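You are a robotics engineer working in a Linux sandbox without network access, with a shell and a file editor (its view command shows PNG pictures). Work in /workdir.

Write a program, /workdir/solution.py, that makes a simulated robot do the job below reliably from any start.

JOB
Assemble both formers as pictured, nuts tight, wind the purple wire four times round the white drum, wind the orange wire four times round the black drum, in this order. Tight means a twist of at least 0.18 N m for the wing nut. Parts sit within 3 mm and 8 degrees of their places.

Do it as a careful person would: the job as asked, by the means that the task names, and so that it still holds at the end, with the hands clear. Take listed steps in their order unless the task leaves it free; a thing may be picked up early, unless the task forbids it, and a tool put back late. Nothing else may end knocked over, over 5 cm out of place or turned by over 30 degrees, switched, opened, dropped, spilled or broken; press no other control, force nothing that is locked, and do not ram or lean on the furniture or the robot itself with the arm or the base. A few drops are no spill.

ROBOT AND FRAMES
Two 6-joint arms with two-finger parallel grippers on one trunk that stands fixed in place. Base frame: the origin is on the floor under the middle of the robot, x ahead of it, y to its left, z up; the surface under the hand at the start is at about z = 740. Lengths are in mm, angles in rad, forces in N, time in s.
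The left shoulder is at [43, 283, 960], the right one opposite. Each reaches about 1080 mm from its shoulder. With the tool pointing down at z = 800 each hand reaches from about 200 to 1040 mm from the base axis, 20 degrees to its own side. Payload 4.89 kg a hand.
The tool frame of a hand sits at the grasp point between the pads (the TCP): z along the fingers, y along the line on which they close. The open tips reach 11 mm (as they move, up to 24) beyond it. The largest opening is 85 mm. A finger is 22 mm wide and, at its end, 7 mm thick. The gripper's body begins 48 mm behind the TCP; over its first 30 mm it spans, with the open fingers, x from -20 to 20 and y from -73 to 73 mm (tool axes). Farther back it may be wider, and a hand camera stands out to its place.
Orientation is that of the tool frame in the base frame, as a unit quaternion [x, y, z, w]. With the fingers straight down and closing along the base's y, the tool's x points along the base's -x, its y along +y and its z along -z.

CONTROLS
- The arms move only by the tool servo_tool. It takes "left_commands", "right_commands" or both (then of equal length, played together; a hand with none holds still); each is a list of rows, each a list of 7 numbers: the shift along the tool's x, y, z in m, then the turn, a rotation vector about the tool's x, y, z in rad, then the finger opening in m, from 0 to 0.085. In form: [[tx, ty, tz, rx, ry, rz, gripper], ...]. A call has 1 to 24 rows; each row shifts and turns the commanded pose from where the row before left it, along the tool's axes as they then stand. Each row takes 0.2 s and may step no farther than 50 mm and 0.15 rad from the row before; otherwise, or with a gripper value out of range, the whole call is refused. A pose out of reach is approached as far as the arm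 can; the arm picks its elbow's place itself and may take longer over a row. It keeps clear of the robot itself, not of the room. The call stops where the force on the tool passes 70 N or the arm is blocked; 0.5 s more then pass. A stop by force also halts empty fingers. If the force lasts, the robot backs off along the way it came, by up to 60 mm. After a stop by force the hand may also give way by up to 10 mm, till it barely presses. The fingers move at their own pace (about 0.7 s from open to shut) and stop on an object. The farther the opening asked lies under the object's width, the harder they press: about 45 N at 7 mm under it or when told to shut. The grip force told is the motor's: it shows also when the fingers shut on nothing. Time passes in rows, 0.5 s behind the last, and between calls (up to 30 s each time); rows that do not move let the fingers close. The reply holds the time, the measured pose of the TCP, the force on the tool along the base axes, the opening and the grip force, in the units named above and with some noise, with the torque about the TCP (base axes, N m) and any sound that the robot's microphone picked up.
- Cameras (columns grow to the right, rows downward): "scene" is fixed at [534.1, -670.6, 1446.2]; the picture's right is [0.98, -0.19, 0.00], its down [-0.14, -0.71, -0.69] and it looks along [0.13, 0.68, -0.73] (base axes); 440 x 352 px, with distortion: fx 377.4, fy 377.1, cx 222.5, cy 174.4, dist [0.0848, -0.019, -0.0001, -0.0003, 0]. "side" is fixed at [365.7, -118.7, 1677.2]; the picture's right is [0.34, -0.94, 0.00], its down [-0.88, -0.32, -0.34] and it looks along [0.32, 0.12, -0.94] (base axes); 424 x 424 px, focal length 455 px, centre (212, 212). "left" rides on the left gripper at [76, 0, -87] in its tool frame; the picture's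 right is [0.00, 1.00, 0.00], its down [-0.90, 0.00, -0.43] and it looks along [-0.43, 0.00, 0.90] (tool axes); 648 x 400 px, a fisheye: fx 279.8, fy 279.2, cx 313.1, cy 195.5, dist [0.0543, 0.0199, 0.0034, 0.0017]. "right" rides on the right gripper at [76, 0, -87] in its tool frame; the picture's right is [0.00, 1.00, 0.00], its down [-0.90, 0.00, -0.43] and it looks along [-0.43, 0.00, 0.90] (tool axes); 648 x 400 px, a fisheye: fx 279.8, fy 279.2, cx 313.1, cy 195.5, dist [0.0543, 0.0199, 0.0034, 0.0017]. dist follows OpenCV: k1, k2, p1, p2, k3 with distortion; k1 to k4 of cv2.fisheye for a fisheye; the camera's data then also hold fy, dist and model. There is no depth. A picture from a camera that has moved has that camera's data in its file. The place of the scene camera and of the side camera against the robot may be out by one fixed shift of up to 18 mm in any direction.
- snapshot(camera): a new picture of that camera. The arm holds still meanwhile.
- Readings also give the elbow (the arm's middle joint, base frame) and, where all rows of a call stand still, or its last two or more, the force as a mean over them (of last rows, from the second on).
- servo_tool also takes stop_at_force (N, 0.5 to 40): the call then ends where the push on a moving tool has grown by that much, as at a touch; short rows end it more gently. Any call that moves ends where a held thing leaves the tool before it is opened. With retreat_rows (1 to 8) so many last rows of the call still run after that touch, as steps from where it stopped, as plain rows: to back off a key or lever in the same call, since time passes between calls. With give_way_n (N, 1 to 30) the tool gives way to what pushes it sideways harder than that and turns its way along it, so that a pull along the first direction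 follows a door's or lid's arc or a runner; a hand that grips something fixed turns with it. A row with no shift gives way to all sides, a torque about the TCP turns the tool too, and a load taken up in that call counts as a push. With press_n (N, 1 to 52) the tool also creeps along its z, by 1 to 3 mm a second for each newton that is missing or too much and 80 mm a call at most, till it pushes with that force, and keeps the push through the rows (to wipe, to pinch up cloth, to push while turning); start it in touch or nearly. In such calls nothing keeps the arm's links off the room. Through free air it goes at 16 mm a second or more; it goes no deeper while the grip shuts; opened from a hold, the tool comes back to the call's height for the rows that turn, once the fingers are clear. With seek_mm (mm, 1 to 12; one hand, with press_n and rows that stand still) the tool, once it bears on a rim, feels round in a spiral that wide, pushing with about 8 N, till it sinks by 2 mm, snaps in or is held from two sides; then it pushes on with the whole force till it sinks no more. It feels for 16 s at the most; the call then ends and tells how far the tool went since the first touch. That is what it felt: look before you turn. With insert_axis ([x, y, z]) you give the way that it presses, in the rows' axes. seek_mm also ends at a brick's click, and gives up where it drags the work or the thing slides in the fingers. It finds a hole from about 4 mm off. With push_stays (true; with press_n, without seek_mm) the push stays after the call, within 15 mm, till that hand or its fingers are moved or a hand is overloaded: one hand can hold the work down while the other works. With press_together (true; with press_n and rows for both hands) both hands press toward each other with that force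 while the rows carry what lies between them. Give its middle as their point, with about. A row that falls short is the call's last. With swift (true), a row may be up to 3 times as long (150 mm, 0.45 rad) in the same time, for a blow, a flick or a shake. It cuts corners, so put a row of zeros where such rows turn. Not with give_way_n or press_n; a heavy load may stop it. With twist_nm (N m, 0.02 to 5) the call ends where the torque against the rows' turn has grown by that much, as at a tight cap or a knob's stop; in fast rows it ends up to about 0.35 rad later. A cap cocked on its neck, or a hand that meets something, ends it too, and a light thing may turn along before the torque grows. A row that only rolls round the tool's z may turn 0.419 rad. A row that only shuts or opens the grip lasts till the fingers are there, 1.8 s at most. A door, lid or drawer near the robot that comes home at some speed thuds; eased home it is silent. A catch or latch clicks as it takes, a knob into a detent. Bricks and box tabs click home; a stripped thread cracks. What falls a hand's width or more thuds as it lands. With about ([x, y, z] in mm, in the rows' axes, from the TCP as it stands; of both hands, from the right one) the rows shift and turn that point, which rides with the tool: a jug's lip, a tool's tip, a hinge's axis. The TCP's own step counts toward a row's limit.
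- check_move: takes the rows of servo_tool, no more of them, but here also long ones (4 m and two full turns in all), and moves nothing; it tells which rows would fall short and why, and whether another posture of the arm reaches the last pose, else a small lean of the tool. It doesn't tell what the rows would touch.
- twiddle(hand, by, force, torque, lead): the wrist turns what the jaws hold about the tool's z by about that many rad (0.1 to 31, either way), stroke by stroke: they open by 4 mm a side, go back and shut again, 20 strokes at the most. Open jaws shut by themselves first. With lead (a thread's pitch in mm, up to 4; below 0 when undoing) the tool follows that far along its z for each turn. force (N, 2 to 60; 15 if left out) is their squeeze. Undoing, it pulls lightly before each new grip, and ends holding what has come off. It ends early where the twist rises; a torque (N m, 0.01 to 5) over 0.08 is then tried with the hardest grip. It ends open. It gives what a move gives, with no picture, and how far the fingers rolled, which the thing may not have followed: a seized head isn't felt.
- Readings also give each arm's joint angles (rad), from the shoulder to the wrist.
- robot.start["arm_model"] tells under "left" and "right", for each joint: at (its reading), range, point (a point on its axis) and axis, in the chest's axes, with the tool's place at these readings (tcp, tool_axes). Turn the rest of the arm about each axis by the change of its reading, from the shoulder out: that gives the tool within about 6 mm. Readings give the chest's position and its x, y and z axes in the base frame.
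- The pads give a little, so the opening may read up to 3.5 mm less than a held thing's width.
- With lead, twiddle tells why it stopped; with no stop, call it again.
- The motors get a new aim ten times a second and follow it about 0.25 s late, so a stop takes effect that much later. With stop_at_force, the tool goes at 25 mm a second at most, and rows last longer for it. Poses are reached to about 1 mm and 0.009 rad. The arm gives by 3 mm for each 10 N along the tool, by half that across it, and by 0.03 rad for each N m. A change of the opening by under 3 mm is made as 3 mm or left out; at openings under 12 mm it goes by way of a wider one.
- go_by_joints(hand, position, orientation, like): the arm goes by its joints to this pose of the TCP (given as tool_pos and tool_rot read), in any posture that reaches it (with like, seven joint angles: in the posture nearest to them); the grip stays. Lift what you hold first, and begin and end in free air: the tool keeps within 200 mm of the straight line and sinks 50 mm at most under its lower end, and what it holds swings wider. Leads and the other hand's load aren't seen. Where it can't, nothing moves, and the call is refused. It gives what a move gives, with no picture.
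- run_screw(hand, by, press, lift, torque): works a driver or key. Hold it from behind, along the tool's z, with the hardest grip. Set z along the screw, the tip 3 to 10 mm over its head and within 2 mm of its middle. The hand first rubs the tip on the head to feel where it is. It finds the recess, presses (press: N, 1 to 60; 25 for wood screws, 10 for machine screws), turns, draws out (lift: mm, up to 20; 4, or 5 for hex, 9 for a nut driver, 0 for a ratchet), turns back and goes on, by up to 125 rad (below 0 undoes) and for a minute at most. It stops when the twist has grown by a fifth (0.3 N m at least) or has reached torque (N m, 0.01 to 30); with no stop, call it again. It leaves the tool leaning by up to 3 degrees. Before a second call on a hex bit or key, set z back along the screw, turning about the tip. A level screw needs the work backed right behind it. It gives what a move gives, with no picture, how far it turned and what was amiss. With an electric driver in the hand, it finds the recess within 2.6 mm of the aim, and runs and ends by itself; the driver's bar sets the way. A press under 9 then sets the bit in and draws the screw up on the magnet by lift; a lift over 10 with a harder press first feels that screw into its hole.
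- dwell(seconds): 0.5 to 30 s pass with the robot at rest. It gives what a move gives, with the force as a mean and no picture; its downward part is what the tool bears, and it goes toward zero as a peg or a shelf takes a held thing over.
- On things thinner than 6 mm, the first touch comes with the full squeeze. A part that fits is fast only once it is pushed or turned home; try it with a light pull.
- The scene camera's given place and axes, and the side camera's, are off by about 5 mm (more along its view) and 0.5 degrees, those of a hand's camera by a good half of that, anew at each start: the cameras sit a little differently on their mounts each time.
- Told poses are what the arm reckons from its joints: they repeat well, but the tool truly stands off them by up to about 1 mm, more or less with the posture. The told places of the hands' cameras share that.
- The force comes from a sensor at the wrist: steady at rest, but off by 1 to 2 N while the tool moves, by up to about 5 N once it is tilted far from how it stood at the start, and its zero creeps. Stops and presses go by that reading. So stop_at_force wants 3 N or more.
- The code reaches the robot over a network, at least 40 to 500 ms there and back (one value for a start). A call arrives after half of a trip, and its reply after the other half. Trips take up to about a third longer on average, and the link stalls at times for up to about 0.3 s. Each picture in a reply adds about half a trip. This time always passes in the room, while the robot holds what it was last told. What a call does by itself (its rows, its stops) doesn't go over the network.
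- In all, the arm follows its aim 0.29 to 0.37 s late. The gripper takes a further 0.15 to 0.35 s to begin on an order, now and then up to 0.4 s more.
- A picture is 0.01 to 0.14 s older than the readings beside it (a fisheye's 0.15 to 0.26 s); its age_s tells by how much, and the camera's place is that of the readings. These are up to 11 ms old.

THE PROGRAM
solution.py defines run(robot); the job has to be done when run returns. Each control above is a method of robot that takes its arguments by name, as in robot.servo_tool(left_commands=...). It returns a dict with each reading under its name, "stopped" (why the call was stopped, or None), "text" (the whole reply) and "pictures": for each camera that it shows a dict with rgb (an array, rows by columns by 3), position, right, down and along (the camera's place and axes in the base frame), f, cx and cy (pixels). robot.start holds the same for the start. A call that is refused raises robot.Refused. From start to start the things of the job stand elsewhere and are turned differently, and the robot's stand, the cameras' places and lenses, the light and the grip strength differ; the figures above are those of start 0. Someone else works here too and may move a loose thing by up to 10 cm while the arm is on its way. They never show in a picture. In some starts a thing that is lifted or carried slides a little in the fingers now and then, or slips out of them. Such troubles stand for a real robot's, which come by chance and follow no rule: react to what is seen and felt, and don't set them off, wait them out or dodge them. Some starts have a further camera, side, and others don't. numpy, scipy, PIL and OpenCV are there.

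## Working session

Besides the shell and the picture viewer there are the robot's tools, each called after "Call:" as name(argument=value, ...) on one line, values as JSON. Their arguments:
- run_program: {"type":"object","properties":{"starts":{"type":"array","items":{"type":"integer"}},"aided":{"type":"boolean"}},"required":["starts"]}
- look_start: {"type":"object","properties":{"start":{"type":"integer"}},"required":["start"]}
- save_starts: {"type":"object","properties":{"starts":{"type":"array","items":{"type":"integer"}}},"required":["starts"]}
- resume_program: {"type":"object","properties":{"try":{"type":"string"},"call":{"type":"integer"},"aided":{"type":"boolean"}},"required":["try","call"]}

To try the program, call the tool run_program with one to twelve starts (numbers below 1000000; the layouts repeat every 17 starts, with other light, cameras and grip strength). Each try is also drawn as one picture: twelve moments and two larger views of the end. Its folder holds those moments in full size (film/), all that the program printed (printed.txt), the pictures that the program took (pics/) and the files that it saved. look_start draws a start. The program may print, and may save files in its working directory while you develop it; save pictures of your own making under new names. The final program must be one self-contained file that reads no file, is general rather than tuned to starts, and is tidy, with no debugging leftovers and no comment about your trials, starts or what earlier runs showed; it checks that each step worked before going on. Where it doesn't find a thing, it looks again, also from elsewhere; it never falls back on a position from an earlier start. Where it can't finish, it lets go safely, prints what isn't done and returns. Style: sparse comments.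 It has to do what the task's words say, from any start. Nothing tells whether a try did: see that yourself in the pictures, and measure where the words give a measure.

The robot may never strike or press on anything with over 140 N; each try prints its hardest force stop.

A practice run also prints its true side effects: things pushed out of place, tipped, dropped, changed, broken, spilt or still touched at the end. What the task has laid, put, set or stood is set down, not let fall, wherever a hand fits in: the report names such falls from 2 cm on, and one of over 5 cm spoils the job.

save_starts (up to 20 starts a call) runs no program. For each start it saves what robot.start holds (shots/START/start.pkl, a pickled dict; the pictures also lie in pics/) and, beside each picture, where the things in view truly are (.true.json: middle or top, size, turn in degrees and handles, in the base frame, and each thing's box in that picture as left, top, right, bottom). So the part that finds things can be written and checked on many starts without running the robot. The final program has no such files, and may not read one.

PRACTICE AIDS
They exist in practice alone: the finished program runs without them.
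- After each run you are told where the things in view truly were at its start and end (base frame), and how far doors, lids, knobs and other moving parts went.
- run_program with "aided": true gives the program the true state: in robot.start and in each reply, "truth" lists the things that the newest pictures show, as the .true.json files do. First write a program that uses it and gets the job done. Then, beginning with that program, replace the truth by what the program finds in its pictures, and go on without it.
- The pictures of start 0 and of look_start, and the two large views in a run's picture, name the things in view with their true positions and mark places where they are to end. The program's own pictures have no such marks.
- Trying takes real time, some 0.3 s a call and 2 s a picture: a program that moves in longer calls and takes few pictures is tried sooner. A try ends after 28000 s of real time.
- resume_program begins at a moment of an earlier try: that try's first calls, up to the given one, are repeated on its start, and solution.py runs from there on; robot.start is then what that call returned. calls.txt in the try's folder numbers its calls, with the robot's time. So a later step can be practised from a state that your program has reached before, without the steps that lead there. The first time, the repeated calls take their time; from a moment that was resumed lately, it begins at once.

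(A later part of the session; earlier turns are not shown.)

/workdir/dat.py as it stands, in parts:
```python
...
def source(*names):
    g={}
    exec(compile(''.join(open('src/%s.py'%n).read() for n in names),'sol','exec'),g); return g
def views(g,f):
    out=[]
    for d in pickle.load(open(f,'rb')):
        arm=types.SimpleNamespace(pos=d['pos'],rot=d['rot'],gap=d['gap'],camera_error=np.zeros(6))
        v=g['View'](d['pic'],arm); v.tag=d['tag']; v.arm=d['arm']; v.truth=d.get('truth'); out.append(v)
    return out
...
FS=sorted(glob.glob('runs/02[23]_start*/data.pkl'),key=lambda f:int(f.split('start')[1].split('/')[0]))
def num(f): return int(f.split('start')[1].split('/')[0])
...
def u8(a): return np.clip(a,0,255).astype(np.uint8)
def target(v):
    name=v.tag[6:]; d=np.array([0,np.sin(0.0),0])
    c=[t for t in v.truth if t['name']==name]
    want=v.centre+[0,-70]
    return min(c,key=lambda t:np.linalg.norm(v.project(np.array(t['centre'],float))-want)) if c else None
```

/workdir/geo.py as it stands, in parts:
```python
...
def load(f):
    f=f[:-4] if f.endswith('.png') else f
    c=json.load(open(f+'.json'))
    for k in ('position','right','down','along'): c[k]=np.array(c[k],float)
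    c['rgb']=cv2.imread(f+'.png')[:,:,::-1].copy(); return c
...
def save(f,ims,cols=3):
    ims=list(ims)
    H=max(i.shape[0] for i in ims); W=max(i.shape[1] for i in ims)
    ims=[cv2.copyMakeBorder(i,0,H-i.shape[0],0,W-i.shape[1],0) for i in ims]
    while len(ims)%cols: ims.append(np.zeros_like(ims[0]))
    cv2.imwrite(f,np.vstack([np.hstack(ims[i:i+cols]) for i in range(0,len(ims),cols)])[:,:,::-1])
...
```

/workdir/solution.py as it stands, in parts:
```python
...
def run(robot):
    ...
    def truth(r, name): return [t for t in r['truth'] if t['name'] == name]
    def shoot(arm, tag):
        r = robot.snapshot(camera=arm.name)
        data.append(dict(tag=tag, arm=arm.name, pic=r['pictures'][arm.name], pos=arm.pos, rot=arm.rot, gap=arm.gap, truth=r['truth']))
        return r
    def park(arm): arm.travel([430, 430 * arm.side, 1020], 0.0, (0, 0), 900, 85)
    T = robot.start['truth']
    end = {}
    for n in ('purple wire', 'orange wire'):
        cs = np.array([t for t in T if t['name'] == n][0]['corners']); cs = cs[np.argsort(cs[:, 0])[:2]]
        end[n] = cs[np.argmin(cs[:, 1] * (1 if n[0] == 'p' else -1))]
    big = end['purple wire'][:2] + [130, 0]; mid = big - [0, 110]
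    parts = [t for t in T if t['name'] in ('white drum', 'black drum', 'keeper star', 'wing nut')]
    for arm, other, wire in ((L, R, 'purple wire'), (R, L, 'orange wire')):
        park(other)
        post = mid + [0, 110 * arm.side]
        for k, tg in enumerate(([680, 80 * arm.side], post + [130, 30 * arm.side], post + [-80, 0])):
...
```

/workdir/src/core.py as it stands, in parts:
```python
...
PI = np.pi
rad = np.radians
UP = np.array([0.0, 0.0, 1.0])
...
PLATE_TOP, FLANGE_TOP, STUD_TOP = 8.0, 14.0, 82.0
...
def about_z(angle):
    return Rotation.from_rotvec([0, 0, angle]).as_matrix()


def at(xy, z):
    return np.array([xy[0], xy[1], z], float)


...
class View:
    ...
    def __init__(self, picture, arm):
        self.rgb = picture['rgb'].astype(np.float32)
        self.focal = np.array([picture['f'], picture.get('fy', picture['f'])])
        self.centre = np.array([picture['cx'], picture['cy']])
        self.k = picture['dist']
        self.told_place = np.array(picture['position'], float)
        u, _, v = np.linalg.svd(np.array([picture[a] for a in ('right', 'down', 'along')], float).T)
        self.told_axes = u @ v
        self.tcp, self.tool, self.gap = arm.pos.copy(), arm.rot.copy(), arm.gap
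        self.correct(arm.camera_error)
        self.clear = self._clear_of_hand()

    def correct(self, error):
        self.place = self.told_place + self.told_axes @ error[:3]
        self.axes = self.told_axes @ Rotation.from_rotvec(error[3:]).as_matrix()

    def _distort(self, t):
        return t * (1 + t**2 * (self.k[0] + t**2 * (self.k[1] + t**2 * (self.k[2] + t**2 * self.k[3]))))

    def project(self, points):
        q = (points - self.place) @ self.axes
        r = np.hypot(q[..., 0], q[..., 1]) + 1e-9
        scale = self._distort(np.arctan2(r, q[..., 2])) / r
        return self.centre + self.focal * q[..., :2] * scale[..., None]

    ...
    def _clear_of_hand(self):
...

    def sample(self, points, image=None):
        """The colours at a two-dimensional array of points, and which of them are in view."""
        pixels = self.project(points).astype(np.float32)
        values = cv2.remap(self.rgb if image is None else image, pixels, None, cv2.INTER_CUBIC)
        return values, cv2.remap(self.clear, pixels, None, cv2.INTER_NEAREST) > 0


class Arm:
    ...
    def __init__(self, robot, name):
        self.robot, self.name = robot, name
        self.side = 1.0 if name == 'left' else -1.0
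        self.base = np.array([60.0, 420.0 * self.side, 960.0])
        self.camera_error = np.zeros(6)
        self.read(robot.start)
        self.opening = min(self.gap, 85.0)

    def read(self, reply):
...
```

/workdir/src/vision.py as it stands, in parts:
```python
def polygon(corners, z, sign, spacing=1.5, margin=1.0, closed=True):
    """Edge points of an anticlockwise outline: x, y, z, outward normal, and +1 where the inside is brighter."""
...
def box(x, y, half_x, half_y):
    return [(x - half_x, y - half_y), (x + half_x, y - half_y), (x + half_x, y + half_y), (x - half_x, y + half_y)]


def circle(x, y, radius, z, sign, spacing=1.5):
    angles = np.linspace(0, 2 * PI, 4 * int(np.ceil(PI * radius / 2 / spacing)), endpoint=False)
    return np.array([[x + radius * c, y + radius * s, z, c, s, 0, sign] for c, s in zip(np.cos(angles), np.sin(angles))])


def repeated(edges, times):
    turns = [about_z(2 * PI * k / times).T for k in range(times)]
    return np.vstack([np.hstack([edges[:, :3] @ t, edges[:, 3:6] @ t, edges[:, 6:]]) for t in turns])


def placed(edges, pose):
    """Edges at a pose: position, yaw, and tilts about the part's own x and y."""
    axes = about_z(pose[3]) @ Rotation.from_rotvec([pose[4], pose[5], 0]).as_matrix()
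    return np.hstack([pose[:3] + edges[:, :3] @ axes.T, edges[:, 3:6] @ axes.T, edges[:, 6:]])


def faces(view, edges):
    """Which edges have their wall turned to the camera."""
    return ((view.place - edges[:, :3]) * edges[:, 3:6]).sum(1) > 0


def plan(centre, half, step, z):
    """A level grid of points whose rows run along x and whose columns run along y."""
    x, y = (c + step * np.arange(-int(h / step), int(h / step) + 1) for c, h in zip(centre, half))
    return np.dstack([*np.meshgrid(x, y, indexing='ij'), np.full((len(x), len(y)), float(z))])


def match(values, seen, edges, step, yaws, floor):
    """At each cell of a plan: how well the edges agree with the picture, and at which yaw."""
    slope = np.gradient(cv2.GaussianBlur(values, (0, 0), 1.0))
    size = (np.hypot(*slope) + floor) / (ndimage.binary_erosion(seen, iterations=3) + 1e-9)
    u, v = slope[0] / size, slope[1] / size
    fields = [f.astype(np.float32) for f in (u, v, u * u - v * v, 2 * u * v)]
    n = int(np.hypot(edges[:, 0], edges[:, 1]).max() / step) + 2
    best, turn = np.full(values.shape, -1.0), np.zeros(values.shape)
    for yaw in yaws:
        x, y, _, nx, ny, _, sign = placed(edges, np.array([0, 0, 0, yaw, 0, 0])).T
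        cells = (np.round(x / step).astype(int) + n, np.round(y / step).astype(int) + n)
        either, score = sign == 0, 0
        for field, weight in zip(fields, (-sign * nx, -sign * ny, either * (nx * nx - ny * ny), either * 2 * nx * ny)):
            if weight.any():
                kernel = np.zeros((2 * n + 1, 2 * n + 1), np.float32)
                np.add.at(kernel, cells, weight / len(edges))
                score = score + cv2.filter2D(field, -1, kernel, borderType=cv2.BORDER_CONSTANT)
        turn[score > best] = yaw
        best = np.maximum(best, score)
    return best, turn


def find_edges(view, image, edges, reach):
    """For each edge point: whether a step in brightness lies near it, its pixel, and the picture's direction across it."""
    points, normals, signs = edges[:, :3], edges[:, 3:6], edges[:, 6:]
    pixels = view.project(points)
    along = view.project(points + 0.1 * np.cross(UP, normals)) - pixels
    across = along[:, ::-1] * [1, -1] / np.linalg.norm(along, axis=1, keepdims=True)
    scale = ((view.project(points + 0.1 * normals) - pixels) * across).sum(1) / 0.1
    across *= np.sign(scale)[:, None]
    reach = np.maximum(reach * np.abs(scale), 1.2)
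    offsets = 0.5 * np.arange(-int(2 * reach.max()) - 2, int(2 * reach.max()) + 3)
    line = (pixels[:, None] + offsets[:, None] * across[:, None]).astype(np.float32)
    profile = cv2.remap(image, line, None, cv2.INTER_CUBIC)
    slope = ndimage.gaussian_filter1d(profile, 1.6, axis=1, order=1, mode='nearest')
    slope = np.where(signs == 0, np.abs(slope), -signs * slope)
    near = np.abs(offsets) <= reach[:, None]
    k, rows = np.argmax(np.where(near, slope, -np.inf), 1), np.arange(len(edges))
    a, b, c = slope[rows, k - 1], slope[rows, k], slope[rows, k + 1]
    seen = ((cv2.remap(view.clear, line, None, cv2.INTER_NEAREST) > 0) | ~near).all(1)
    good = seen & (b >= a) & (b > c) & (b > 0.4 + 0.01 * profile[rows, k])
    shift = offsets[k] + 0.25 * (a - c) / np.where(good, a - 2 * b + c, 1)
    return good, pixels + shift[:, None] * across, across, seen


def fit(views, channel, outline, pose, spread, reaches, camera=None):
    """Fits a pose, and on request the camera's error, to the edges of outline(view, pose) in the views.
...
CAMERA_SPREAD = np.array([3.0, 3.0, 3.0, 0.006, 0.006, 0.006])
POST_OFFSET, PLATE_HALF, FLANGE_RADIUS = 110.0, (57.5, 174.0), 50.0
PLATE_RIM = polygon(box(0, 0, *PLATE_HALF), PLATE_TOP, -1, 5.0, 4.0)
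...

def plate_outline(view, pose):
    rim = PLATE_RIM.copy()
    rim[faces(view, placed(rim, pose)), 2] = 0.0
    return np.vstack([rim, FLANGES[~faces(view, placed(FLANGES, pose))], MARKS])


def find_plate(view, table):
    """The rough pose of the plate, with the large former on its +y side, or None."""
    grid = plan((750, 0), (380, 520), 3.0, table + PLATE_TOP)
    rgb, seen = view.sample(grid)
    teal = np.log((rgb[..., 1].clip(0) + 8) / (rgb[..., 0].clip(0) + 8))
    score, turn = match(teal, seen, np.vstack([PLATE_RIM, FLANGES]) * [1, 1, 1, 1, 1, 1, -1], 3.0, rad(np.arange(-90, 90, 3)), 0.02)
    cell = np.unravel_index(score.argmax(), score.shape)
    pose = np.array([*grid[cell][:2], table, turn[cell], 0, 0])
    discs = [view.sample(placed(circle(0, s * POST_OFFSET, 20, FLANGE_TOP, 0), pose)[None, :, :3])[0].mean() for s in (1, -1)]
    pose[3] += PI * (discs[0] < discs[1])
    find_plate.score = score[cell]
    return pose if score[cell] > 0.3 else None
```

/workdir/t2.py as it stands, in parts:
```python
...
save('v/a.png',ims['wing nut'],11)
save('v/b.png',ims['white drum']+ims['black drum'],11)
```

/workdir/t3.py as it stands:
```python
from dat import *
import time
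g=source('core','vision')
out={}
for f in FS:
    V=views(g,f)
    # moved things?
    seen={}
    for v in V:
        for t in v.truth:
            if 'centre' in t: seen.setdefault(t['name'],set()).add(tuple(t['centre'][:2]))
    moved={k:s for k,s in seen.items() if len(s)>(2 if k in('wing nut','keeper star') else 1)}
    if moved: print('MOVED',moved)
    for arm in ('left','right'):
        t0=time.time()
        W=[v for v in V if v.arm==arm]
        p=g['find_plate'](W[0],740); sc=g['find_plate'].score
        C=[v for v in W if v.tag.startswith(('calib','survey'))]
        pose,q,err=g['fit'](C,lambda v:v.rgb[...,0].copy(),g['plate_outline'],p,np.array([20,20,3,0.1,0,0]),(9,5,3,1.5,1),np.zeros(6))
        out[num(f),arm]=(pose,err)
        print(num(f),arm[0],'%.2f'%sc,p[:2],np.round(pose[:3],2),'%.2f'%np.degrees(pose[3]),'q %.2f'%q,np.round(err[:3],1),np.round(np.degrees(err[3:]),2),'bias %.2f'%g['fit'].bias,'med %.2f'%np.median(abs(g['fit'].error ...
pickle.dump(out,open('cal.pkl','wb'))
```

```bash
cd /workdir && python - <<'EOF'
import re
s=open('src/vision.py').read()
a=s.index('POST_OFFSET, PLATE_HALF'); b=s.index('def plate_outline')
s=s[:a]+'''POST_OFFSET, PLATE_HALF, FLANGE_RADIUS = 110.0, (58.4, 175.7), 49.3
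PLATE_RIM = polygon(box(0, 0, *PLATE_HALF), 7.1, -1, 5.0, 4.0)
FLANGES = np.vstack([circle(0, s * POST_OFFSET, FLANGE_RADIUS, 13.8, 1, 3.0) for s in (-1, 1)])
MARKS = np.vstack([circle(0, -POST_OFFSET, 26.85, 14.3, -1, 2.0)]
                  + [polygon(box(-40.1, s * 29.75, 8.1, 22.15), 8.2, 1, 2.0, 2.0) for s in (-1, 1)])


'''+s[b:]
s=s.replace("rim[faces(view, placed(rim, pose)), 2] = 0.0","rim[faces(view, placed(rim, pose)), 2] = 0.9")
open('src/vision.py','w').write(s)
EOF
python t3.py > /dev/null
cat > t5.py <<'EOF'
from dat import *
g=source('core','vision'); globals().update({k:v for k,v in g.items() if not k.startswith('__')})
cal=pickle.load(open('cal.pkl','rb'))
for f in FS:
  if num(f) in (19,26,25,24,29):
    V=views(g,f)
    for arm in('left','right'):
        C=[v for v in V if v.arm==arm and v.tag.startswith(('calib','survey'))]
        pose,err=cal[num(f),arm]
        print(num(f),arm,np.round(pose[:3],2),np.round(np.degrees(pose[3]),2))
        obs=[]
        for v in C:
            v.correct(err)
            p,q,_=fit([v],lambda v:v.rgb[...,0].copy(),plate_outline,pose,np.array([20,20,3,0.1,0.02,0.02]),(3,1.5,1))
            print('   ',v.tag,np.round(p[:3]-pose[:3],2),np.round(np.degrees(p[3:]-pose[3:]),2),'q %.2f med %.2f'%(q,np.median(abs(fit.errors))*0.4),np.round(v.tcp))
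            obs+=fit.found
        f0=[v.focal.copy() for v in C][0]; c0=C[0].centre.copy(); k0=np.array(C[0].k)
        def F(x):
            o=[]
            for v,e,px,ac in obs:
                v.correct(x[5:11]); v.focal=f0*(1+x[11:13]); v.centre=c0+x[13:15]; v.k=k0+[x[15],0,0,0]
                o.append(((v.project(placed(e,np.array([*x[:4],0,0]))[:,:3])-px)*ac).sum(1)+x[4]*e[:,6])
            return np.concatenate(o)
        r=least_squares(F,np.concatenate([pose[:4],[0],err,np.zeros(5)]),loss='soft_l1',f_scale=0.3,x_scale='jac')
        print('   lens',np.round(r.x[11:],4),np.round(r.x[:3],2),np.round(np.degrees(r.x[3]),2),np.median(abs(r.fun)))
EOF
python t5.py
```

```text
19 left [802.91  25.25 740.4 ] -0.04
    survey0 [-1.15 -2.21  1.67] [-0.   -0.14  0.31] q 0.97 med 0.09 [ 670.   80. 1074.]
    survey1 [0.83 0.44 0.81] [ 0.09  0.04 -0.29] q 0.97 med 0.10 [ 907.  174. 1004.]
    survey2 [-2.75  0.5   1.45] [0.01 0.09 0.23] q 0.98 med 0.10 [ 727.  135. 1005.]
    calib0 [ 0.27  0.01 -0.29] [-0.1  -0.11  0.01] q 0.97 med 0.11 [832.  94. 886.]
    calib1 [-0.23 -0.3   1.85] [-0.14 -0.51  0.42] q 0.99 med 0.09 [767.  37. 901.]
    calib2 [-0.41  0.81  1.02] [ 0.04 -0.3   0.22] q 0.97 med 0.11 [785. 118. 887.]
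    calib3 [-1.02  0.47  0.55] [0.06 0.13 0.04] q 1.00 med 0.08 [854. 152. 901.]
    calib4 [ 0.6  -0.07  0.7 ] [ 0.09  0.14 -0.23] q 0.98 med 0.09 [802. 102. 890.]
   lens [ 2.5000e-03  5.5000e-03 -5.2176e+00 -3.8531e+00 -8.5000e-03] [802.82  25.2  740.5 ] -0.02 0.4564457104190719
19 right [803.63  25.2  740.41] -0.34
    survey0 [-0.42  0.54  0.43] [0.15 0.16 0.7 ] q 0.98 med 0.12 [ 671.  -80. 1073.]
    survey1 [ 1.05 -0.2   0.27] [0.1  0.03 0.2 ] q 0.97 med 0.16 [ 876. -137.  997.]
    survey2 [ 1.33 -2.5  -2.88] [-0.18  1.02  2.35] q 0.23 med 0.34 [ 728.  -85. 1006.]
    calib0 [ 0.11  0.31 -0.28] [ 0.1  -0.12  0.55] q 0.96 med 0.14 [831. -41. 886.]
    calib1 [-0.56 -0.24  1.61] [-0.03  0.52  0.21] q 1.00 med 0.09 [ 798. -123.  901.]
    calib2 [-0.68  0.57  1.04] [0.06 0.08 0.32] q 0.94 med 0.20 [778. -41. 887.]
    calib3 [-0.53 -0.33  0.15] [ 0.18 -0.23  0.41] q 0.99 med 0.09 [807.  11. 906.]
    calib4 [ 0.54 -0.1   0.08] [-0.2  -0.1  -0.44] q 0.97 med 0.19 [802. -49. 890.]
   lens [-0.0039 -0.0126 -0.9575 -0.3853  0.0012] [803.62  25.24 740.15] -0.35 0.3203050783886792
24 left [ 752.71 -124.68  740.82] -0.02
    survey0 [-0.11 -0.12  0.26] [0.04 0.11 0.12] q 0.97 med 0.09 [ 671.   80. 1075.]
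    survey1 [0.21 0.38 0.6 ] [ 0.08  0.18 -0.22] q 0.98 med 0.11 [ 857.   30. 1004.]
    survey2 [-0.14  0.06 -0.13] [0.   0.02 0.35] q 0.98 med 0.08 [ 678.  -15. 1004.]
    calib0 [ 0.18 -0.13  0.73] [ 0.05 -0.06  0.14] q 0.98 med 0.13 [780. -62. 885.]
    calib1 [0.1  0.1  0.42] [ 0.05 -0.35  0.17] q 0.98 med 0.08 [ 704. -105.  902.]
    calib2 [-0.26 -0.09 -0.01] [-0.14 -0.15  0.34] q 0.96 med 0.11 [739. -28. 888.]
    calib3 [-0.25  0.22  0.24] [-0.05  0.01  0.26] q 0.98 med 0.09 [796.   3. 903.]
    calib4 [-0.18  0.29 -0.66] [-0.17  0.08 -0.36] q 0.98 med 0.12 [752. -49. 890.]
   lens [-9.0000e-04 -9.0000e-04  3.3744e+00 -2.7786e+00 -6.2000e-03] [ 752.51 -124.69  740.57] -0.19 0.1629877748978954
24 right [ 752.16 -124.67  740.5 ] 0.12
    survey0 [-0.01 -0.29  0.17] [0.09 0.16 0.02] q 0.97 med 0.09 [ 671.  -80. 1074.]
    survey1 [0.38 0.01 0.51] [ 0.04 -0.06 -0.58] q 0.98 med 0.16 [ 887. -265. 1005.]
    survey2 [-0.26 -0.02 -0.09] [0.06 0.08 0.19] q 0.97 med 0.07 [ 677. -235. 1006.]
    calib0 [ 0.13 -0.01  0.2 ] [0.02 0.1  0.06] q 0.98 med 0.15 [ 784. -198.  887.]
    calib1 [ 0.12  0.   -0.49] [ 0.01 -0.16  0.33] q 1.00 med 0.08 [ 735. -270.  900.]
    calib2 [-0.15 -0.24 -0.33] [-0.05 -0.09  0.32] q 0.93 med 0.17 [ 730. -187.  888.]
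    calib3 [-0.02 -0.17  0.5 ] [-0.09  0.34  0.04] q 1.00 med 0.10 [ 788. -136.  901.]
    calib4 [0.1  0.21 0.45] [-0.09  0.26  0.11] q 0.98 med 0.16 [ 752. -198.  890.]
   lens [ 1.4000e-03  5.0000e-04  1.2653e+00 -1.2623e+00  1.0000e-03] [ 752.16 -124.68  740.48] 0.11 0.17763927768768398
25 left [802.65  25.47 739.21] 0.28
    survey0 [-0.16 -0.27  0.63] [-0.03 -0.13  0.44] q 0.97 med 0.07 [ 670.   80. 1074.]
    survey1 [0.59 0.21 0.46] [ 0.09  0.19 -0.06] q 0.97 med 0.11 [ 906.  176. 1005.]
    survey2 [-1.72  0.61  0.61] [-0.08 -0.08  0.72] q 0.97 med 0.12 [ 728.  134. 1005.]
    calib0 [ 0.3  -0.03 -0.12] [-0.02 -0.11  0.31] q 0.97 med 0.11 [832.  95. 886.]
    calib1 [0.03 0.15 0.91] [0.05 0.   0.38] q 0.98 med 0.09 [766.  37. 901.]
    calib2 [-0.52  0.08  0.39] [-0.25 -0.12  0.76] q 0.96 med 0.13 [784. 118. 888.]
    calib3 [-0.25  0.25  0.05] [-0.01  0.06 -0.08] q 1.00 med 0.09 [854. 153. 901.]
    calib4 [-0.05 -0.45 -0.11] [-0.19  0.29 -0.76] q 0.95 med 0.11 [802. 102. 890.]
   lens [ 0.0041  0.0033 -0.0497 -1.3335 -0.007 ] [802.55  25.47 739.16] 0.18 0.2765165510848596
25 right [802.95  24.3  739.77] -0.43
    survey0 [0.29 0.58 0.18] [0.16 0.25 0.42] q 0.97 med 0.10 [ 670.  -80. 1072.]
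    survey1 [ 0.77  0.35 -0.46] [ 0.04  0.16 -0.27] q 0.98 med 0.13 [ 877. -136. 1000.]
    survey2 [-1.66 -0.2  -0.3 ] [0.09 0.08 0.6 ] q 0.97 med 0.10 [ 727.  -85. 1005.]
    calib0 [ 0.69 -0.31 -0.72] [0.08 0.08 0.2 ] q 0.98 med 0.12 [832. -42. 887.]
    calib1 [-0.3   0.1   0.56] [0.06 0.1  0.31] q 1.00 med 0.10 [ 798. -123.  900.]
    calib2 [-0.24  0.37  0.07] [0.03 0.1  0.3 ] q 0.92 med 0.19 [778. -41. 889.]
    calib3 [-0.26 -0.15  0.89] [0.04 0.22 0.43] q 0.98 med 0.09 [807.  11. 905.]
    calib4 [ 0.12 -0.32  0.32] [-0.01  0.13  0.15] q 0.94 med 0.14 [802. -48. 890.]
   lens [ 2.1000e-03 -1.0000e-04  1.8335e+00  1.7003e+00 -3.5000e-03] [802.93  24.31 739.45] -0.42 0.33178914814538985
26 left [803.56 -74.77 740.04] -0.06
    survey0 [-0.08 -0.69  0.84] [ 0.06  0.04 -0.08] q 0.96 med 0.15 [ 670.   80. 1074.]
    survey1 [ 0.84 -0.27  0.31] [ 0.22  0.43 -0.5 ] q 0.96 med 0.18 [ 878.   89. 1001.]
    survey2 [-1.61  0.46 -0.16] [0.08 0.29 0.47] q 0.97 med 0.11 [ 728.   35. 1004.]
    calib0 [ 0.38 -0.95 -0.02] [-0.02  0.03 -0.01] q 0.97 med 0.12 [831. -10. 887.]
    calib1 [-0.1   0.39  0.82] [-0.04 -0.45  0.4 ] q 0.97 med 0.08 [759. -58. 901.]
    calib2 [-0.03  0.77 -0.21] [-0.01 -0.15  0.27] q 0.96 med 0.11 [787.  20. 886.]
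    calib3 [-0.23  0.28  0.45] [0.  0.3 0.2] q 0.98 med 0.11 [842.  56. 903.]
    calib4 [ 0.12 -0.44  0.52] [-0.03  0.1  -0.02] q 0.97 med 0.09 [788.  10. 889.]
   lens [ 9.0000e-04  1.4000e-03 -3.9930e-01 -2.5118e+00 -1.0500e-02] [803.28 -74.74 739.78] -0.31 0.32374907382323886
26 right [803.65 -74.81 739.42] -0.51
    survey0 [0.37 0.52 0.15] [0.01 0.23 0.32] q 0.96 med 0.10 [ 670.  -78. 1072.]
    survey1 [ 1.51  0.61 -0.53] [ 0.01  0.02 -0.49] q 0.97 med 0.14 [ 907. -222. 1004.]
    survey2 [-1.1  -1.05  0.61] [-0.05  0.01  0.58] q 0.96 med 0.11 [ 726. -184. 1006.]
    calib0 [-0.08  1.47 -0.09] [0.32 0.21 0.06] q 0.98 med 0.14 [ 834. -146.  887.]
    calib1 [-0.25 -0.06  0.47] [-0.03 -0.03  0.37] q 0.99 med 0.09 [ 789. -222.  900.]
    calib2 [-0.08  0.    0.35] [0.08 0.12 0.23] q 0.89 med 0.18 [ 779. -137.  887.]
    calib3 [-0.02  0.04  0.39] [-0.03  0.22  0.38] q 0.98 med 0.09 [815. -91. 906.]
    calib4 [ 0.22 -0.34 -0.23] [-0.08  0.02  0.29] q 0.96 med 0.17 [ 802. -149.  890.]
   lens [-0.0063 -0.0126 -0.6226 -2.6792  0.0032] [803.54 -74.75 739.8 ] -0.43 0.30538539810424437
29 left [804.77 -75.48 739.83] 0.07
    survey0 [-0.1  -0.25  0.61] [0.05 0.23 0.13] q 0.96 med 0.09 [ 670.   80. 1074.]
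    survey1 [ 0.01 -0.3   0.03] [ 0.18  0.29 -0.11] q 0.96 med 0.11 [ 878.   90. 1000.]
    survey2 [-1.64  1.49 -1.52] [0.03 0.3  0.79] q 0.97 med 0.09 [ 728.   35. 1005.]
    calib0 [ 0.05 -0.73  0.28] [ 0.04  0.14 -0.  ] q 0.96 med 0.11 [831. -10. 887.]
    calib1 [-0.05  0.27  0.72] [-0.04 -0.29  0.07] q 0.99 med 0.09 [760. -58. 901.]
    calib2 [ 0.21  0.3  -0.44] [-0.08 -0.03 -0.01] q 0.97 med 0.10 [787.  21. 886.]
    calib3 [-0.06  0.06  0.36] [-0.01  0.24  0.43] q 0.97 med 0.09 [842.  56. 904.]
    calib4 [-0.2   0.12 -0.52] [-0.04  0.07 -0.1 ] q 0.98 med 0.10 [787.  11. 888.]
   lens [ 0.0032  0.0042 -0.8952 -1.0146 -0.0055] [804.55 -75.47 739.69] -0.11 0.22717747444661465
29 right [804.22 -75.05 739.07] -0.12
    survey0 [-0.25 -0.22  0.59] [ 0.04  0.07 -0.14] q 0.97 med 0.16 [ 671.  -81. 1075.]
    survey1 [ 0.47 -0.11  0.11] [-0.03 -0.07 -0.6 ] q 0.95 med 0.22 [ 905. -221. 1004.]
    survey2 [-0.25  0.19  0.44] [0.09 0.05 0.31] q 0.96 med 0.13 [ 728. -185. 1006.]
    calib0 [0.31 0.69 0.23] [0.17 0.11 0.06] q 0.96 med 0.14 [ 833. -146.  886.]
    calib1 [-0.57  0.26  0.16] [0.02 0.06 0.33] q 0.99 med 0.11 [ 789. -222.  901.]
    calib2 [ 0.05 -0.6  -0.24] [0.04 0.09 0.34] q 0.89 med 0.17 [ 780. -138.  886.]
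    calib3 [-0.41 -0.05  0.34] [0.02 0.26 0.48] q 0.99 med 0.12 [815. -91. 907.]
    calib4 [ 0.41 -0.58 -0.03] [-0.1   0.14 -0.01] q 0.95 med 0.15 [ 802. -148.  890.]
   lens [ 4.4000e-03  2.0000e-04 -2.7114e+00 -4.5720e-01 -3.9000e-03] [804.24 -75.05 738.89] -0.15 0.30861690775884804
```

```bash
cd /workdir && cat > t6.py <<'EOF'
from dat import *
g=source('core','vision'); globals().update({k:v for k,v in g.items() if not k.startswith('__')})
cal=pickle.load(open('cal.pkl','rb'))
def drum(R,s,r0):
    c=circle(0,0,R,45,s); c=c[np.abs(c[:,:2]).min(1)>4.5]
    slot=polygon([(R-1,2.75),(r0,2.75),(r0,-2.75),(R-1,-2.75)],45,-1 if s>0 else 0,1.2,closed=False)
    return np.vstack([c,repeated(slot,4),polygon(box(0,0,6.3,6.3),45,-1,0.8,1.2)])
M={'white drum':drum(27,1,13.5),'black drum':drum(21,0,13),
 'keeper star':np.vstack([repeated(polygon([(16,0),(35,27),(27,35),(0,16)],9,1,closed=False),4),polygon(box(0,0,6.3,6.3),9,-1,0.8,1.2)]),
 'wing nut':np.vstack([circle(0,0,3.75,11,-1,0.8),circle(0,0,9,11,1,1.0)[np.abs(circle(0,0,9,11,1,1.0)[:,1])>3.5]])}
acc={}
for f in FS:
    for v in views(g,f):
        if not v.tag.startswith('part'): continue
        t=target(v)
        if t is None: continue
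        pl,err=cal[num(f),v.arm]; v.correct(err); n=t['name']
        p0=np.array([*t['centre'][:2],740,rad(t['yaw']),0,0])
        ch=(lambda v:v.rgb.mean(2)) if n!='keeper star' else (lambda v:v.rgb[...,0]-v.rgb[...,2]*0.8)
        p,q,_=fit([v],ch,lambda v,p:M[n],p0,np.array([5,5,0,0.1*(n!='wing nut'),0,0]),(3,1.5,1))
        h={'wing nut':30,'keeper star':50}.get(n,32)
        for key,z in ((n,M[n][0,2]),)+((('nut tips',20),) if n=='wing nut' else ()):
            G=plan((0,0),(h,h),h/240,z); im,_=v.sample(p[:3]+G@about_z(p[3]).T); acc.setdefault(key,[]).append(im/np.median(im)*110)
        acc.setdefault('e'+n,[]).append([*(p-p0)[:2],np.degrees((p-p0)[3]),q,fit.bias])
ims=[]
for n in list(M)+['nut tips']:
    im=u8(np.mean(acc[n],0)*(1.8 if 'black' in n else 1 if 'nut' in n else 0.9)); h={'wing nut':30,'nut tips':30,'keeper star':50}.get(n,32)
    for a in range(-50,51,5):
        for b in range(-50,51,5): cv2.circle(im,(int(round(240+a*240/h)),int(round(240+b*240/h))),1,(255,0,0),-1)
    ims.append(im)
    if 'e'+n in acc: e=np.array(acc['e'+n]); print(n,e.mean(0).round(2),e.std(0).round(2),abs(e).max(0).round(2),e[:,3].min())
save('v/a.png',ims,3)
EOF
python t6.py
```

```text
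white drum [-0.07 -0.08 -0.37  0.93 -0.01] [0.6  0.76 0.26 0.01 0.07] [1.31 1.43 1.07 0.94 0.18] 0.9139344262295082
black drum [-0.09  0.    0.05  0.86 -0.3 ] [0.88 0.8  0.46 0.04 0.16] [1.58 1.88 0.95 0.93 0.57] 0.7670454545454546
keeper star [-0.22 -0.02 -0.11  0.76  0.41] [0.84 0.79 0.47 0.12 0.11] [2.3  1.68 1.59 0.89 0.55] 0.4962121212121212
wing nut [-0.08 -0.03  0.    1.    0.05] [0.81 0.73 0.   0.   0.07] [2.12 1.61 0.   1.   0.23] 0.9871794871794872
```

View /workdir/v/a.png

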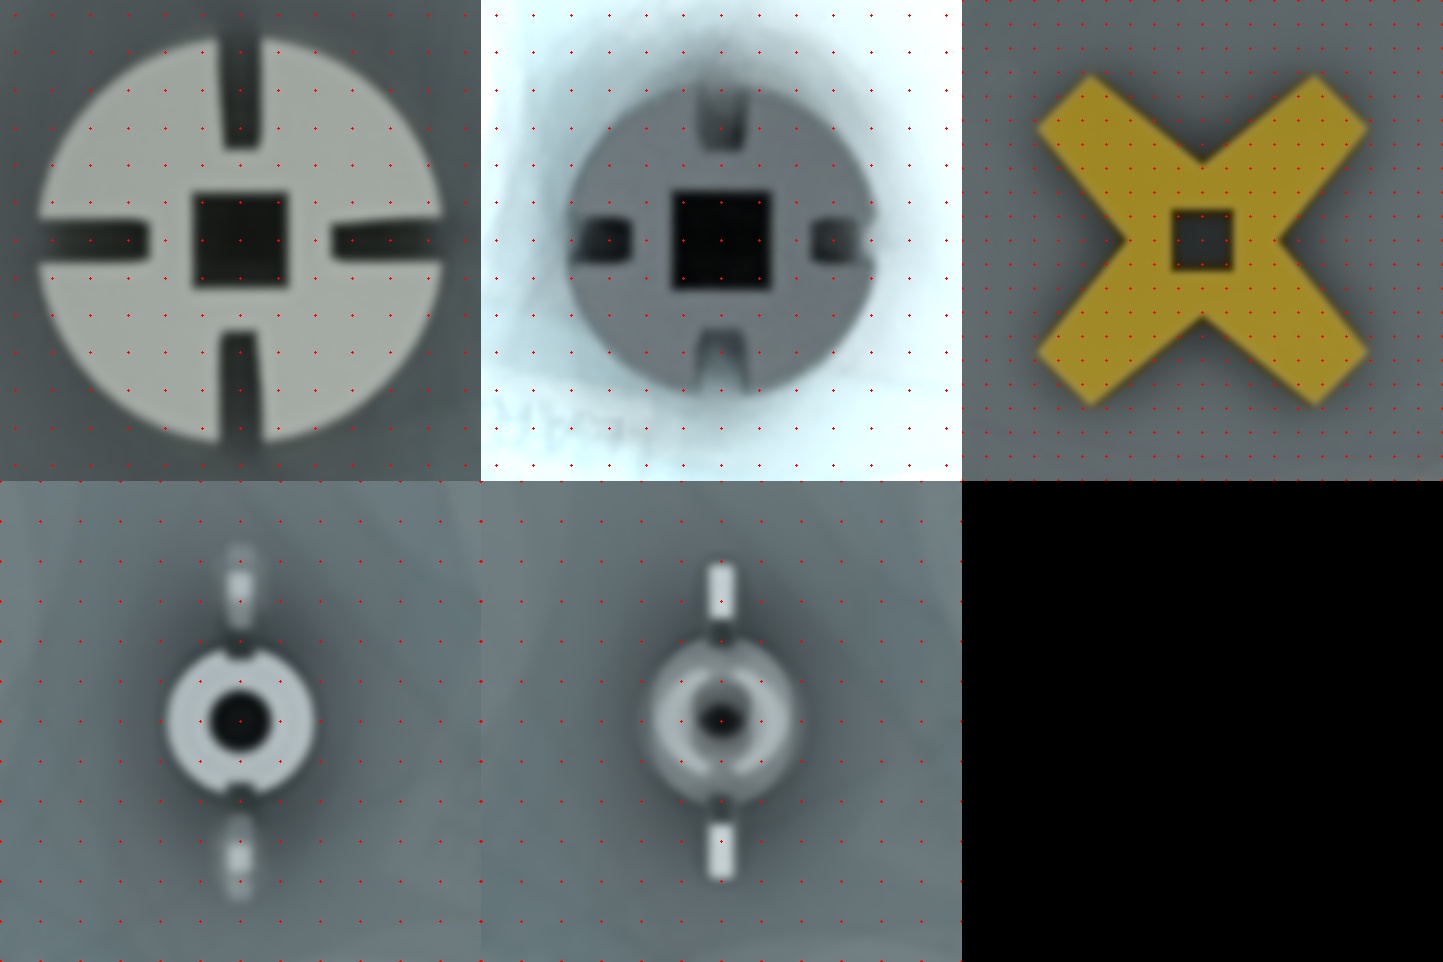

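```bash
cd /workdir && python - <<'EOF'
s=open('src/vision.py').read()
a=s.index('def match('); b=s.index('def find_edges')
s=s[:a]+'''def slopes(views, channel, grid, floor):
    """Direction fields of the edges on a plan, and its mean brightness, over the views that show each cell."""
    total, weight = np.zeros((5,) + grid.shape[:2], np.float32), np.full(grid.shape[:2], 1e-3, np.float32)
    for view in views:
        values, seen = view.sample(grid, channel(view))
        u, v = np.gradient(cv2.GaussianBlur(values, (0, 0), 0.8))
        size = np.hypot(u, v) + floor
        u, v = u / size, v / size
        way = view.place - grid
        trust = cv2.erode(seen.astype(np.float32), np.ones((5, 5))) * (300 * way[..., 2] / (way**2).sum(2))**2
        total += trust * np.array([u, v, u * u - v * v, 2 * u * v, values])
        weight += trust
    return total / weight


def match(fields, edges, step, yaws):
    """At each cell of a plan: how well the edges agree with the fields, and at which yaw."""
    n = int(np.hypot(edges[:, 0], edges[:, 1]).max() / step) + 2
    best, turn = np.full(fields[0].shape, -1.0), np.zeros(fields[0].shape)
    for yaw in yaws:
        x, y, _, nx, ny, _, sign = placed(edges, np.array([0, 0, 0, yaw, 0, 0])).T
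        cells = (np.round(x / step).astype(int) + n, np.round(y / step).astype(int) + n)
        either, score = sign == 0, 0
        for field, weight in zip(fields, (-sign * nx, -sign * ny, either * (nx * nx - ny * ny), either * 2 * nx * ny)):
            if weight.any():
                kernel = np.zeros((2 * n + 1, 2 * n + 1), np.float32)
                np.add.at(kernel, cells, weight / len(edges))
                score = score + cv2.filter2D(field, -1, kernel, borderType=cv2.BORDER_CONSTANT)
        turn[score > best] = yaw
        best = np.maximum(best, score)
    return best, turn


'''+s[b:]
a=s.index('def find_plate(')
s=s[:a]+'''def find_plate(views, table):
    """The rough pose of the plate, with the large former on its +y side, or None."""
    grid = plan((750, 0), (380, 520), 3.0, table + PLATE_TOP)
    fields = slopes(views, lambda view: np.log((view.rgb[..., 0] + 8) / (view.rgb[..., 1] + 8)), grid, 0.02)
    score, turn = match(fields, np.vstack([PLATE_RIM, FLANGES]), 3.0, rad(np.arange(-90, 90, 3)))
    cell = np.unravel_index(score.argmax(), score.shape)
    pose = np.array([*grid[cell][:2], table, turn[cell], 0, 0])
    discs = [slopes(views, grey, placed(circle(0, s * POST_OFFSET, 20, FLANGE_TOP, 0), pose)[:, :3].reshape(4, -1, 3), 1)[4].mean()
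             for s in (1, -1)]
    pose[3] += PI * (discs[0] < discs[1])
    return pose if score[cell] > 0.3 else None


def grey(view):
    return view.tone.mean(2)


def red(view):
    return view.tone[..., 0].copy()


def yellow(view):
    return 60 + 0.5 * (view.tone[..., 0] + view.tone[..., 1]) - view.tone[..., 2]


def drum_edges(radius, sign, slot_half):
    rim = circle(0, 0, radius, 45, sign)
    slot = polygon([(radius - 1, slot_half[1]), (12.1, slot_half[0]), (12.1, -slot_half[0]), (radius - 1, -slot_half[1])],
                   45, sign, 1.2, closed=False)
    slots = repeated(slot * [1, 1, 1, 1, 1, 1, -1], 4)
    return np.vstack([rim[np.abs(rim[:, :2]).min(1) > 4.5], slots, polygon(box(0, 0, 6.4, 6.4), 45, -1, 0.8, 1.2)])


class Kind:
    """A kind of part: its sizes, the edges of its top face, and how bright that face is with the table at 100."""

    def __init__(self, name, radius, height, face, period, edges, channel, tones, cell):
        self.name, self.radius, self.height, self.face, self.period = name, radius, height, face, period
        self.edges, self.channel, self.tones, self.cell = edges, channel, tones, cell


RING = circle(0, 0, 9.15, 11, 1, 1.0)
WHITE = Kind('white drum', 27, 45, 45, PI / 2, drum_edges(27.0, 1, (2.45, 2.95)), grey, (105, 400), 1.5)
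BLACK = Kind('black drum', 21, 45, 45, PI / 2, drum_edges(20.9, 0, (3.1, 3.2)), grey, (5, 85), 1.5)
STAR = Kind('star', 42, 9, 9, PI / 2,
            np.vstack([repeated(polygon([(16, 0), (34.6, 23.3), (23.3, 34.6), (0, 16)], 9, 1, closed=False), 4),
                       polygon(box(0, 0, 6.4, 6.4), 9, -1, 0.8, 1.2)]), yellow, (100, 400), 2.0)
NUT = Kind('nut', 20, 20, 11, PI,
           np.vstack([circle(0, 0, 3.8, 11, -1, 0.7), RING[np.abs(RING[:, 1]) > 3.5],
                      repeated(polygon(box(16.3, 0, 3.3, 1.65), 20, 1, 1.0, 0.7), 2)]), grey, (50, 400), 1.0)
KINDS = (WHITE, BLACK, STAR, NUT)


def candidates(views, kind, grid):
    """The poses on a plan at which that kind of part may stand, with their scores, the best first."""
    fields = slopes(views, lambda view: np.log(kind.channel(view).clip(0) + 10), grid + kind.face * UP, 0.025 * kind.cell)
    if kind is NUT:
        rim = np.vstack([circle(0, 0, 3.8, 0, -1, 0.7), RING])
        score, turn = match(fields, rim, kind.cell, [0.0])
    else:
        score, turn = match(fields, kind.edges, kind.cell, np.arange(0, kind.period, rad(6)))
    face = np.hypot(*np.meshgrid(*[np.arange(-12, 13) * kind.cell] * 2)) - (6.5 if kind is NUT else 11)
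    face = (np.abs(face) < 1.5).astype(np.float32)
    tone = np.exp(cv2.filter2D(fields[4], -1, face / face.sum())) - 10
    score *= (kind.tones[0] < tone) & (tone < kind.tones[1])
    peaks = np.argwhere((score > 0.12) & (score == ndimage.maximum_filter(score, int(30 / kind.cell))))
    found = [(score[i, j], np.array([*grid[i, j], turn[i, j], 0, 0]), tone[i, j]) for i, j in peaks]
    return sorted(found, key=lambda item: -item[0])
'''
open('src/vision.py','w').write(s)
s=open('src/core.py').read()
s=s.replace("""        self.clear = self._clear_of_hand()
""","""        self.clear = self._clear_of_hand()
        self.tone = self.rgb * (100 / self._table_colour()).astype(np.float32)
""")
s=s.replace("""    def sample(self""","""    def _table_colour(self):
        colours = self.rgb[::4, ::4][self.clear[::4, ::4] > 0] + 1
        shades = np.log(colours) @ np.array([[1, 0, 0.2], [-1, -1, 0], [0, 1, 0]])
        tries = shades[::23]
        near = np.linalg.norm(shades[:, None] - tries, axis=2) < 0.06
        return colours[near[:, near.sum(0).argmax()]].mean(0)

    def sample(self""")
open('src/core.py','w').write(s)
EOF
cat > t7.py <<'EOF'
from dat import *
g=source('core','vision'); globals().update({k:v for k,v in g.items() if not k.startswith('__')})
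for f in FS[::3]:
    V=views(g,f)
    for arm in ('left','right'):
        print(num(f),arm,' '.join('%d,%d,%d'%tuple(v._table_colour()) for v in V if v.arm==arm))
EOF
python t7.py
```

```text
17 left 121,142,154 111,131,142 118,139,151 111,131,143 114,135,146 119,141,153 116,137,150 113,133,144 104,123,134 114,134,146 93,111,120 99,118,128 115,136,148 109,129,140 116,137,149 100,119,130
17 right 124,142,149 127,147,155 134,153,161 126,145,153 129,147,155 130,149,157 115,133,140 125,143,150 115,132,138 127,145,152 114,132,139 111,129,136 128,147,155 121,139,147 131,150,158 121,139,147
20 left 155,160,155 137,142,137 145,150,146 142,147,142 147,152,147 154,159,154 140,145,141 142,147,143 136,141,136 132,136,132 143,148,143 136,141,136 140,145,141 142,147,142 153,157,153 141,147,142
20 right 151,157,153 136,141,137 140,145,141 137,142,139 136,141,137 138,143,139 136,142,138 135,140,136 136,141,137 132,136,132 129,134,131 129,134,131 129,133,130 129,133,130 135,140,136 136,141,137
23 left 128,128,122 125,126,119 140,140,134 120,120,114 124,124,118 123,123,117 125,125,119 121,122,116 113,113,107 193,186,168 125,125,119 110,110,104 121,121,115 119,119,113 119,120,113 115,116,109 132,133,127 124,125,118
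23 right 132,138,132 122,128,122 133,139,132 128,134,128 132,138,132 125,131,124 127,133,127 116,121,115 108,113,108 123,129,123 122,128,122 114,119,114 115,120,115 115,121,115
26 left 126,131,128 126,130,128 127,131,129 120,124,122 122,127,125 117,122,119 125,130,128 119,124,121 123,127,124 125,130,127 118,123,120 178,176,163 129,134,131 125,130,127 126,131,129 114,119,117
26 right 124,127,126 95,97,97 114,116,116 107,110,109 111,113,112 109,111,111 112,115,115 118,121,120 111,114,113 104,107,106 105,109,108 106,109,109 106,109,108 102,104,103 103,105,105 104,106,106
29 left 103,119,130 115,132,144 111,128,140 106,123,134 101,118,129 106,122,133 97,112,123 105,122,134 93,108,117 102,119,129 97,113,124 92,106,117 102,118,129 86,100,110 107,124,136 93,108,118 100,116,127 101,117,127
29 right 122,138,150 106,120,130 118,133,145 121,137,149 116,131,143 117,133,144 116,131,143 120,135,147 104,119,129 107,121,132 116,131,143 104,117,128 114,129,141 125,141,154
32 left 139,127,113 129,117,104 131,119,106 135,122,109 143,130,116 132,120,106 125,114,102 119,108,96 125,114,100 127,115,102 121,110,97 125,114,101 137,125,111 122,112,99
32 right 113,130,133 93,109,112 119,137,141 108,125,129 125,144,148 120,138,142 110,127,131 120,139,143 105,121,124 104,120,124 104,121,125 101,118,122 109,126,129 101,117,121 108,124,128 119,137,141 106,122,125 108,125,129
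```

```bash
cd /workdir && python - <<'EOF'
s=open('src/core.py').read()
a=s.index('    def _table_colour'); b=s.index('    def sample(self')
s=s[:a]+s[b:]
s=s.replace("""        self.tone = self.rgb * (100 / self._table_colour()).astype(np.float32)
""","""        self.balance(arm.table_colour)
""")
s=s.replace("""    def _distort(self""","""    def balance(self, table_colour):
        self.tone = self.rgb * (100 / table_colour).astype(np.float32)

    def _distort(self""")
s=s.replace("""        self.camera_error = np.zeros(6)
""","""        self.camera_error, self.table_colour = np.zeros(6), np.full(3, 125.0)
""")
open('src/core.py','w').write(s)
s=open('dat.py').read()
s=s.replace("camera_error=np.zeros(6))","camera_error=np.zeros(6),table_colour=np.full(3,125.))")
s+='''
def ready(g,f):
    cal=pickle.load(open('cal.pkl','rb')); V=views(g,f)
    for arm in ('left','right'):
        W=[v for v in V if v.arm==arm]; pose,err=cal[num(f),arm]
        c,ok=W[0].sample(g['plan'](pose,(150,330),5,740)); col=np.median(c[ok],0)
        for v in W: v.correct(err); v.balance(col); v.plate=pose
    return V
'''
open('dat.py','w').write(s)
EOF
cat > t7.py <<'EOF'
from dat import *
import time
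g=source('core','vision'); globals().update({k:v for k,v in g.items() if not k.startswith('__')})
TN={'white drum':'white drum','black drum':'black drum','star':'keeper star','nut':'wing nut'}
for f in FS:
    V=ready(g,f); W=[v for v in V if v.tag.startswith(('survey','calib'))]
    T={}
    for v in V:
        for t in v.truth:
            if 'wire' not in t['name']: T[t['name'],tuple(t['centre'][:2])]=t
    pl=W[0].plate; t0=time.time(); line='%d'%num(f)
    for kind in KINDS:
        C=candidates(W,kind,plan(pl[:2]+[40,0],(250,480),kind.cell,740))
        line+=' | '+kind.name[:5]
        for s,p,tone in C[:2+(kind in(STAR,NUT))*1+(kind is NUT)]:
            d=[(np.linalg.norm(np.array(c)-p[:2]),t) for (n,c),t in T.items() if n==TN[kind.name]]; d=min(d,key=lambda x:x[0])
            line+=' %.2f/%d%s'%(s,tone,'*' if d[0]<4 else '(%d,%d)'%tuple(p[:2]-pl[:2]))
    print(line,'%.1fs'%(time.time()-t0))
EOF
python t7.py
```

```text
17 | white 0.83/159* 0.22/114(266,187) | black 0.60/34* 0.23/75(269,-33) | star 0.78/172* 0.77/168* 0.24/106(144,202) | nut 0.87/149* 0.75/118* 0.51/148(-41,15) 0.47/143(-40,-15) 5.7s
18 | white 0.87/156* 0.22/105(242,220) | black 0.64/36* 0.25/58(245,0) | star 0.78/159* 0.75/161* 0.24/100(98,148) | nut 0.84/124* 0.80/124* 0.53/137(-40,15) 0.48/136(-39,-15) 5.5s
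19 | white 0.77/145* 0.23/116(269,187) | black 0.59/37* 0.22/62(271,-33) | star 0.78/161* 0.73/158* 0.23/104(156,-280) | nut 0.75/120* 0.59/104* 0.48/137(-40,15) 0.43/132(-39,-15) 4.5s
20 | white 0.80/142* 0.19/105(263,187) | black 0.58/32* 0.22/65(269,-31) | star 0.76/158* 0.73/158* 0.23/100(166,208) | nut 0.80/116* 0.78/116* 0.46/129(-40,15) 0.42/126(-40,-15) 5.7s
21 | white 0.85/151* 0.18/117(266,186) | black 0.62/34* 0.24/65(271,-34) | star 0.77/166* 0.74/180* 0.24/110(132,282) | nut 0.83/134* 0.79/118* 0.51/147(-40,15) 0.47/141(-40,-15) 5.2s
22 | white 0.86/169* 0.23/117(265,187) | black 0.66/43* 0.25/70(269,-31) | star 0.78/179* 0.77/177* 0.24/112(140,216) | nut 0.88/150* 0.82/132* 0.53/156(-40,15) 0.49/147(-40,-15) 5.2s
23 | white 0.84/158* 0.21/112(259,204) | black 0.64/33* 0.23/64(266,-15) | star 0.78/178* 0.77/176* 0.24/110(144,190) | nut 0.86/143* 0.85/146* 0.55/147(-40,15) 0.49/144(-40,-15) 5.4s
24 | white 0.81/153* 0.19/108(193,-74) | black 0.67/39* 0.22/62(266,-43) | star 0.79/172* 0.78/167* 0.23/104(136,-184) | nut 0.88/148* 0.82/129* 0.52/150(-40,15) 0.49/146(-40,-14) 5.5s
25 | white 0.81/153* 0.19/132(281,199) | black 0.61/36* 0.25/64(258,64) | star 0.75/172* 0.72/164* 0.25/105(158,-254) | nut 0.80/120* 0.61/90* 0.48/141(-40,14) 0.42/135(-40,-16) 5.1s
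26 | white 0.85/137* 0.20/111(259,150) | black 0.58/32* 0.25/59(260,-70) | star 0.76/163* 0.76/176* 0.23/107(110,142) | nut 0.81/126* 0.75/118* 0.51/147(-40,15) 0.47/143(-40,-15) 4.7s
27 | white 0.81/151* 0.22/108(259,166) | black 0.63/25* 0.24/66(268,-52) | star 0.80/177* 0.78/173* 0.23/106(154,-46) | nut 0.84/142* 0.78/126* 0.55/154(-40,15) 0.49/152(-40,-15) 4.7s
28 | white 0.85/159* 0.21/108(262,151) | black 0.64/41* 0.23/67(269,-69) | star 0.78/168* 0.76/169* 0.23/107(112,132) | nut 0.87/148* 0.85/142* 0.54/152(-40,15) 0.49/147(-40,-14) 4.5s
29 | white 0.80/168* 0.18/118(164,64) | black 0.64/35* 0.23/67(271,-12) | star 0.76/168* 0.75/181* 0.25/104(106,288) | nut 0.81/130* 0.80/130* 0.49/148(-40,15) 0.45/146(-40,-15) 3.6s
30 | white 0.83/153* 0.19/105(154,-25) | black 0.64/36* 0.29/62(269,36) | star 0.77/176* 0.76/164* 0.23/106(94,-166) | nut 0.85/132* 0.83/130* 0.52/144(-40,15) 0.47/137(-40,-14) 3.4s
31 | white 0.86/149* 0.18/105(118,-48) | black 0.66/30* 0.22/61(269,-31) | star 0.77/164* 0.75/173* 0.24/108(168,254) | nut 0.86/123* 0.85/129* 0.52/143(-40,15) 0.49/137(-40,-15) 4.3s
32 | white 0.82/163* 0.22/113(266,186) | black 0.64/31* 0.26/66(269,-31) | star 0.77/176* 0.75/174* 0.24/110(164,240) | nut 0.84/146* 0.83/132* 0.51/154(-40,15) 0.47/148(-40,-15) 3.7s
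```

```bash
cd /workdir && cat > t8.py <<'EOF'
from dat import *
g=source('core','vision'); globals().update({k:v for k,v in g.items() if not k.startswith('__')})
ims=[]
for f in [FS[i] for i in (0,6,9,15)]:
    V=ready(g,f)
    for v in V:
        if (v.tag,v.arm) in (('survey0','left'),('survey0','right'),('purple wire','right'),('orange wire','left')):
            purple=(v.tag,v.arm) in (('survey0','left'),('purple wire','right')); s=1 if purple else -1
            G=plan(v.plate[:2]+[-30,s*240],(180,220),1.0,741)[::-1,::-1].copy()
            L=np.log(v.tone+10); 
            m=L@np.array([0.4,-1,0.6] if purple else [1,-0.35,-0.65],np.float32)
            im,ok=v.sample(G,m); im=im-cv2.morphologyEx(cv2.GaussianBlur(im,(0,0),1.5),cv2.MORPH_OPEN,np.ones((11,11)))
            im=cv2.GaussianBlur(im,(0,0),1)*ok
            o=np.dstack([u8(im*600)]*3); cv2.putText(o,'%d %s %.2f'%(num(f),v.tag,np.percentile(im,99.7)),(2,12),0,0.5,(255,255,0),1); ims.append(o)
save('v/a.png',ims,4)
EOF
python t8.py
```

```text
(no output)
```

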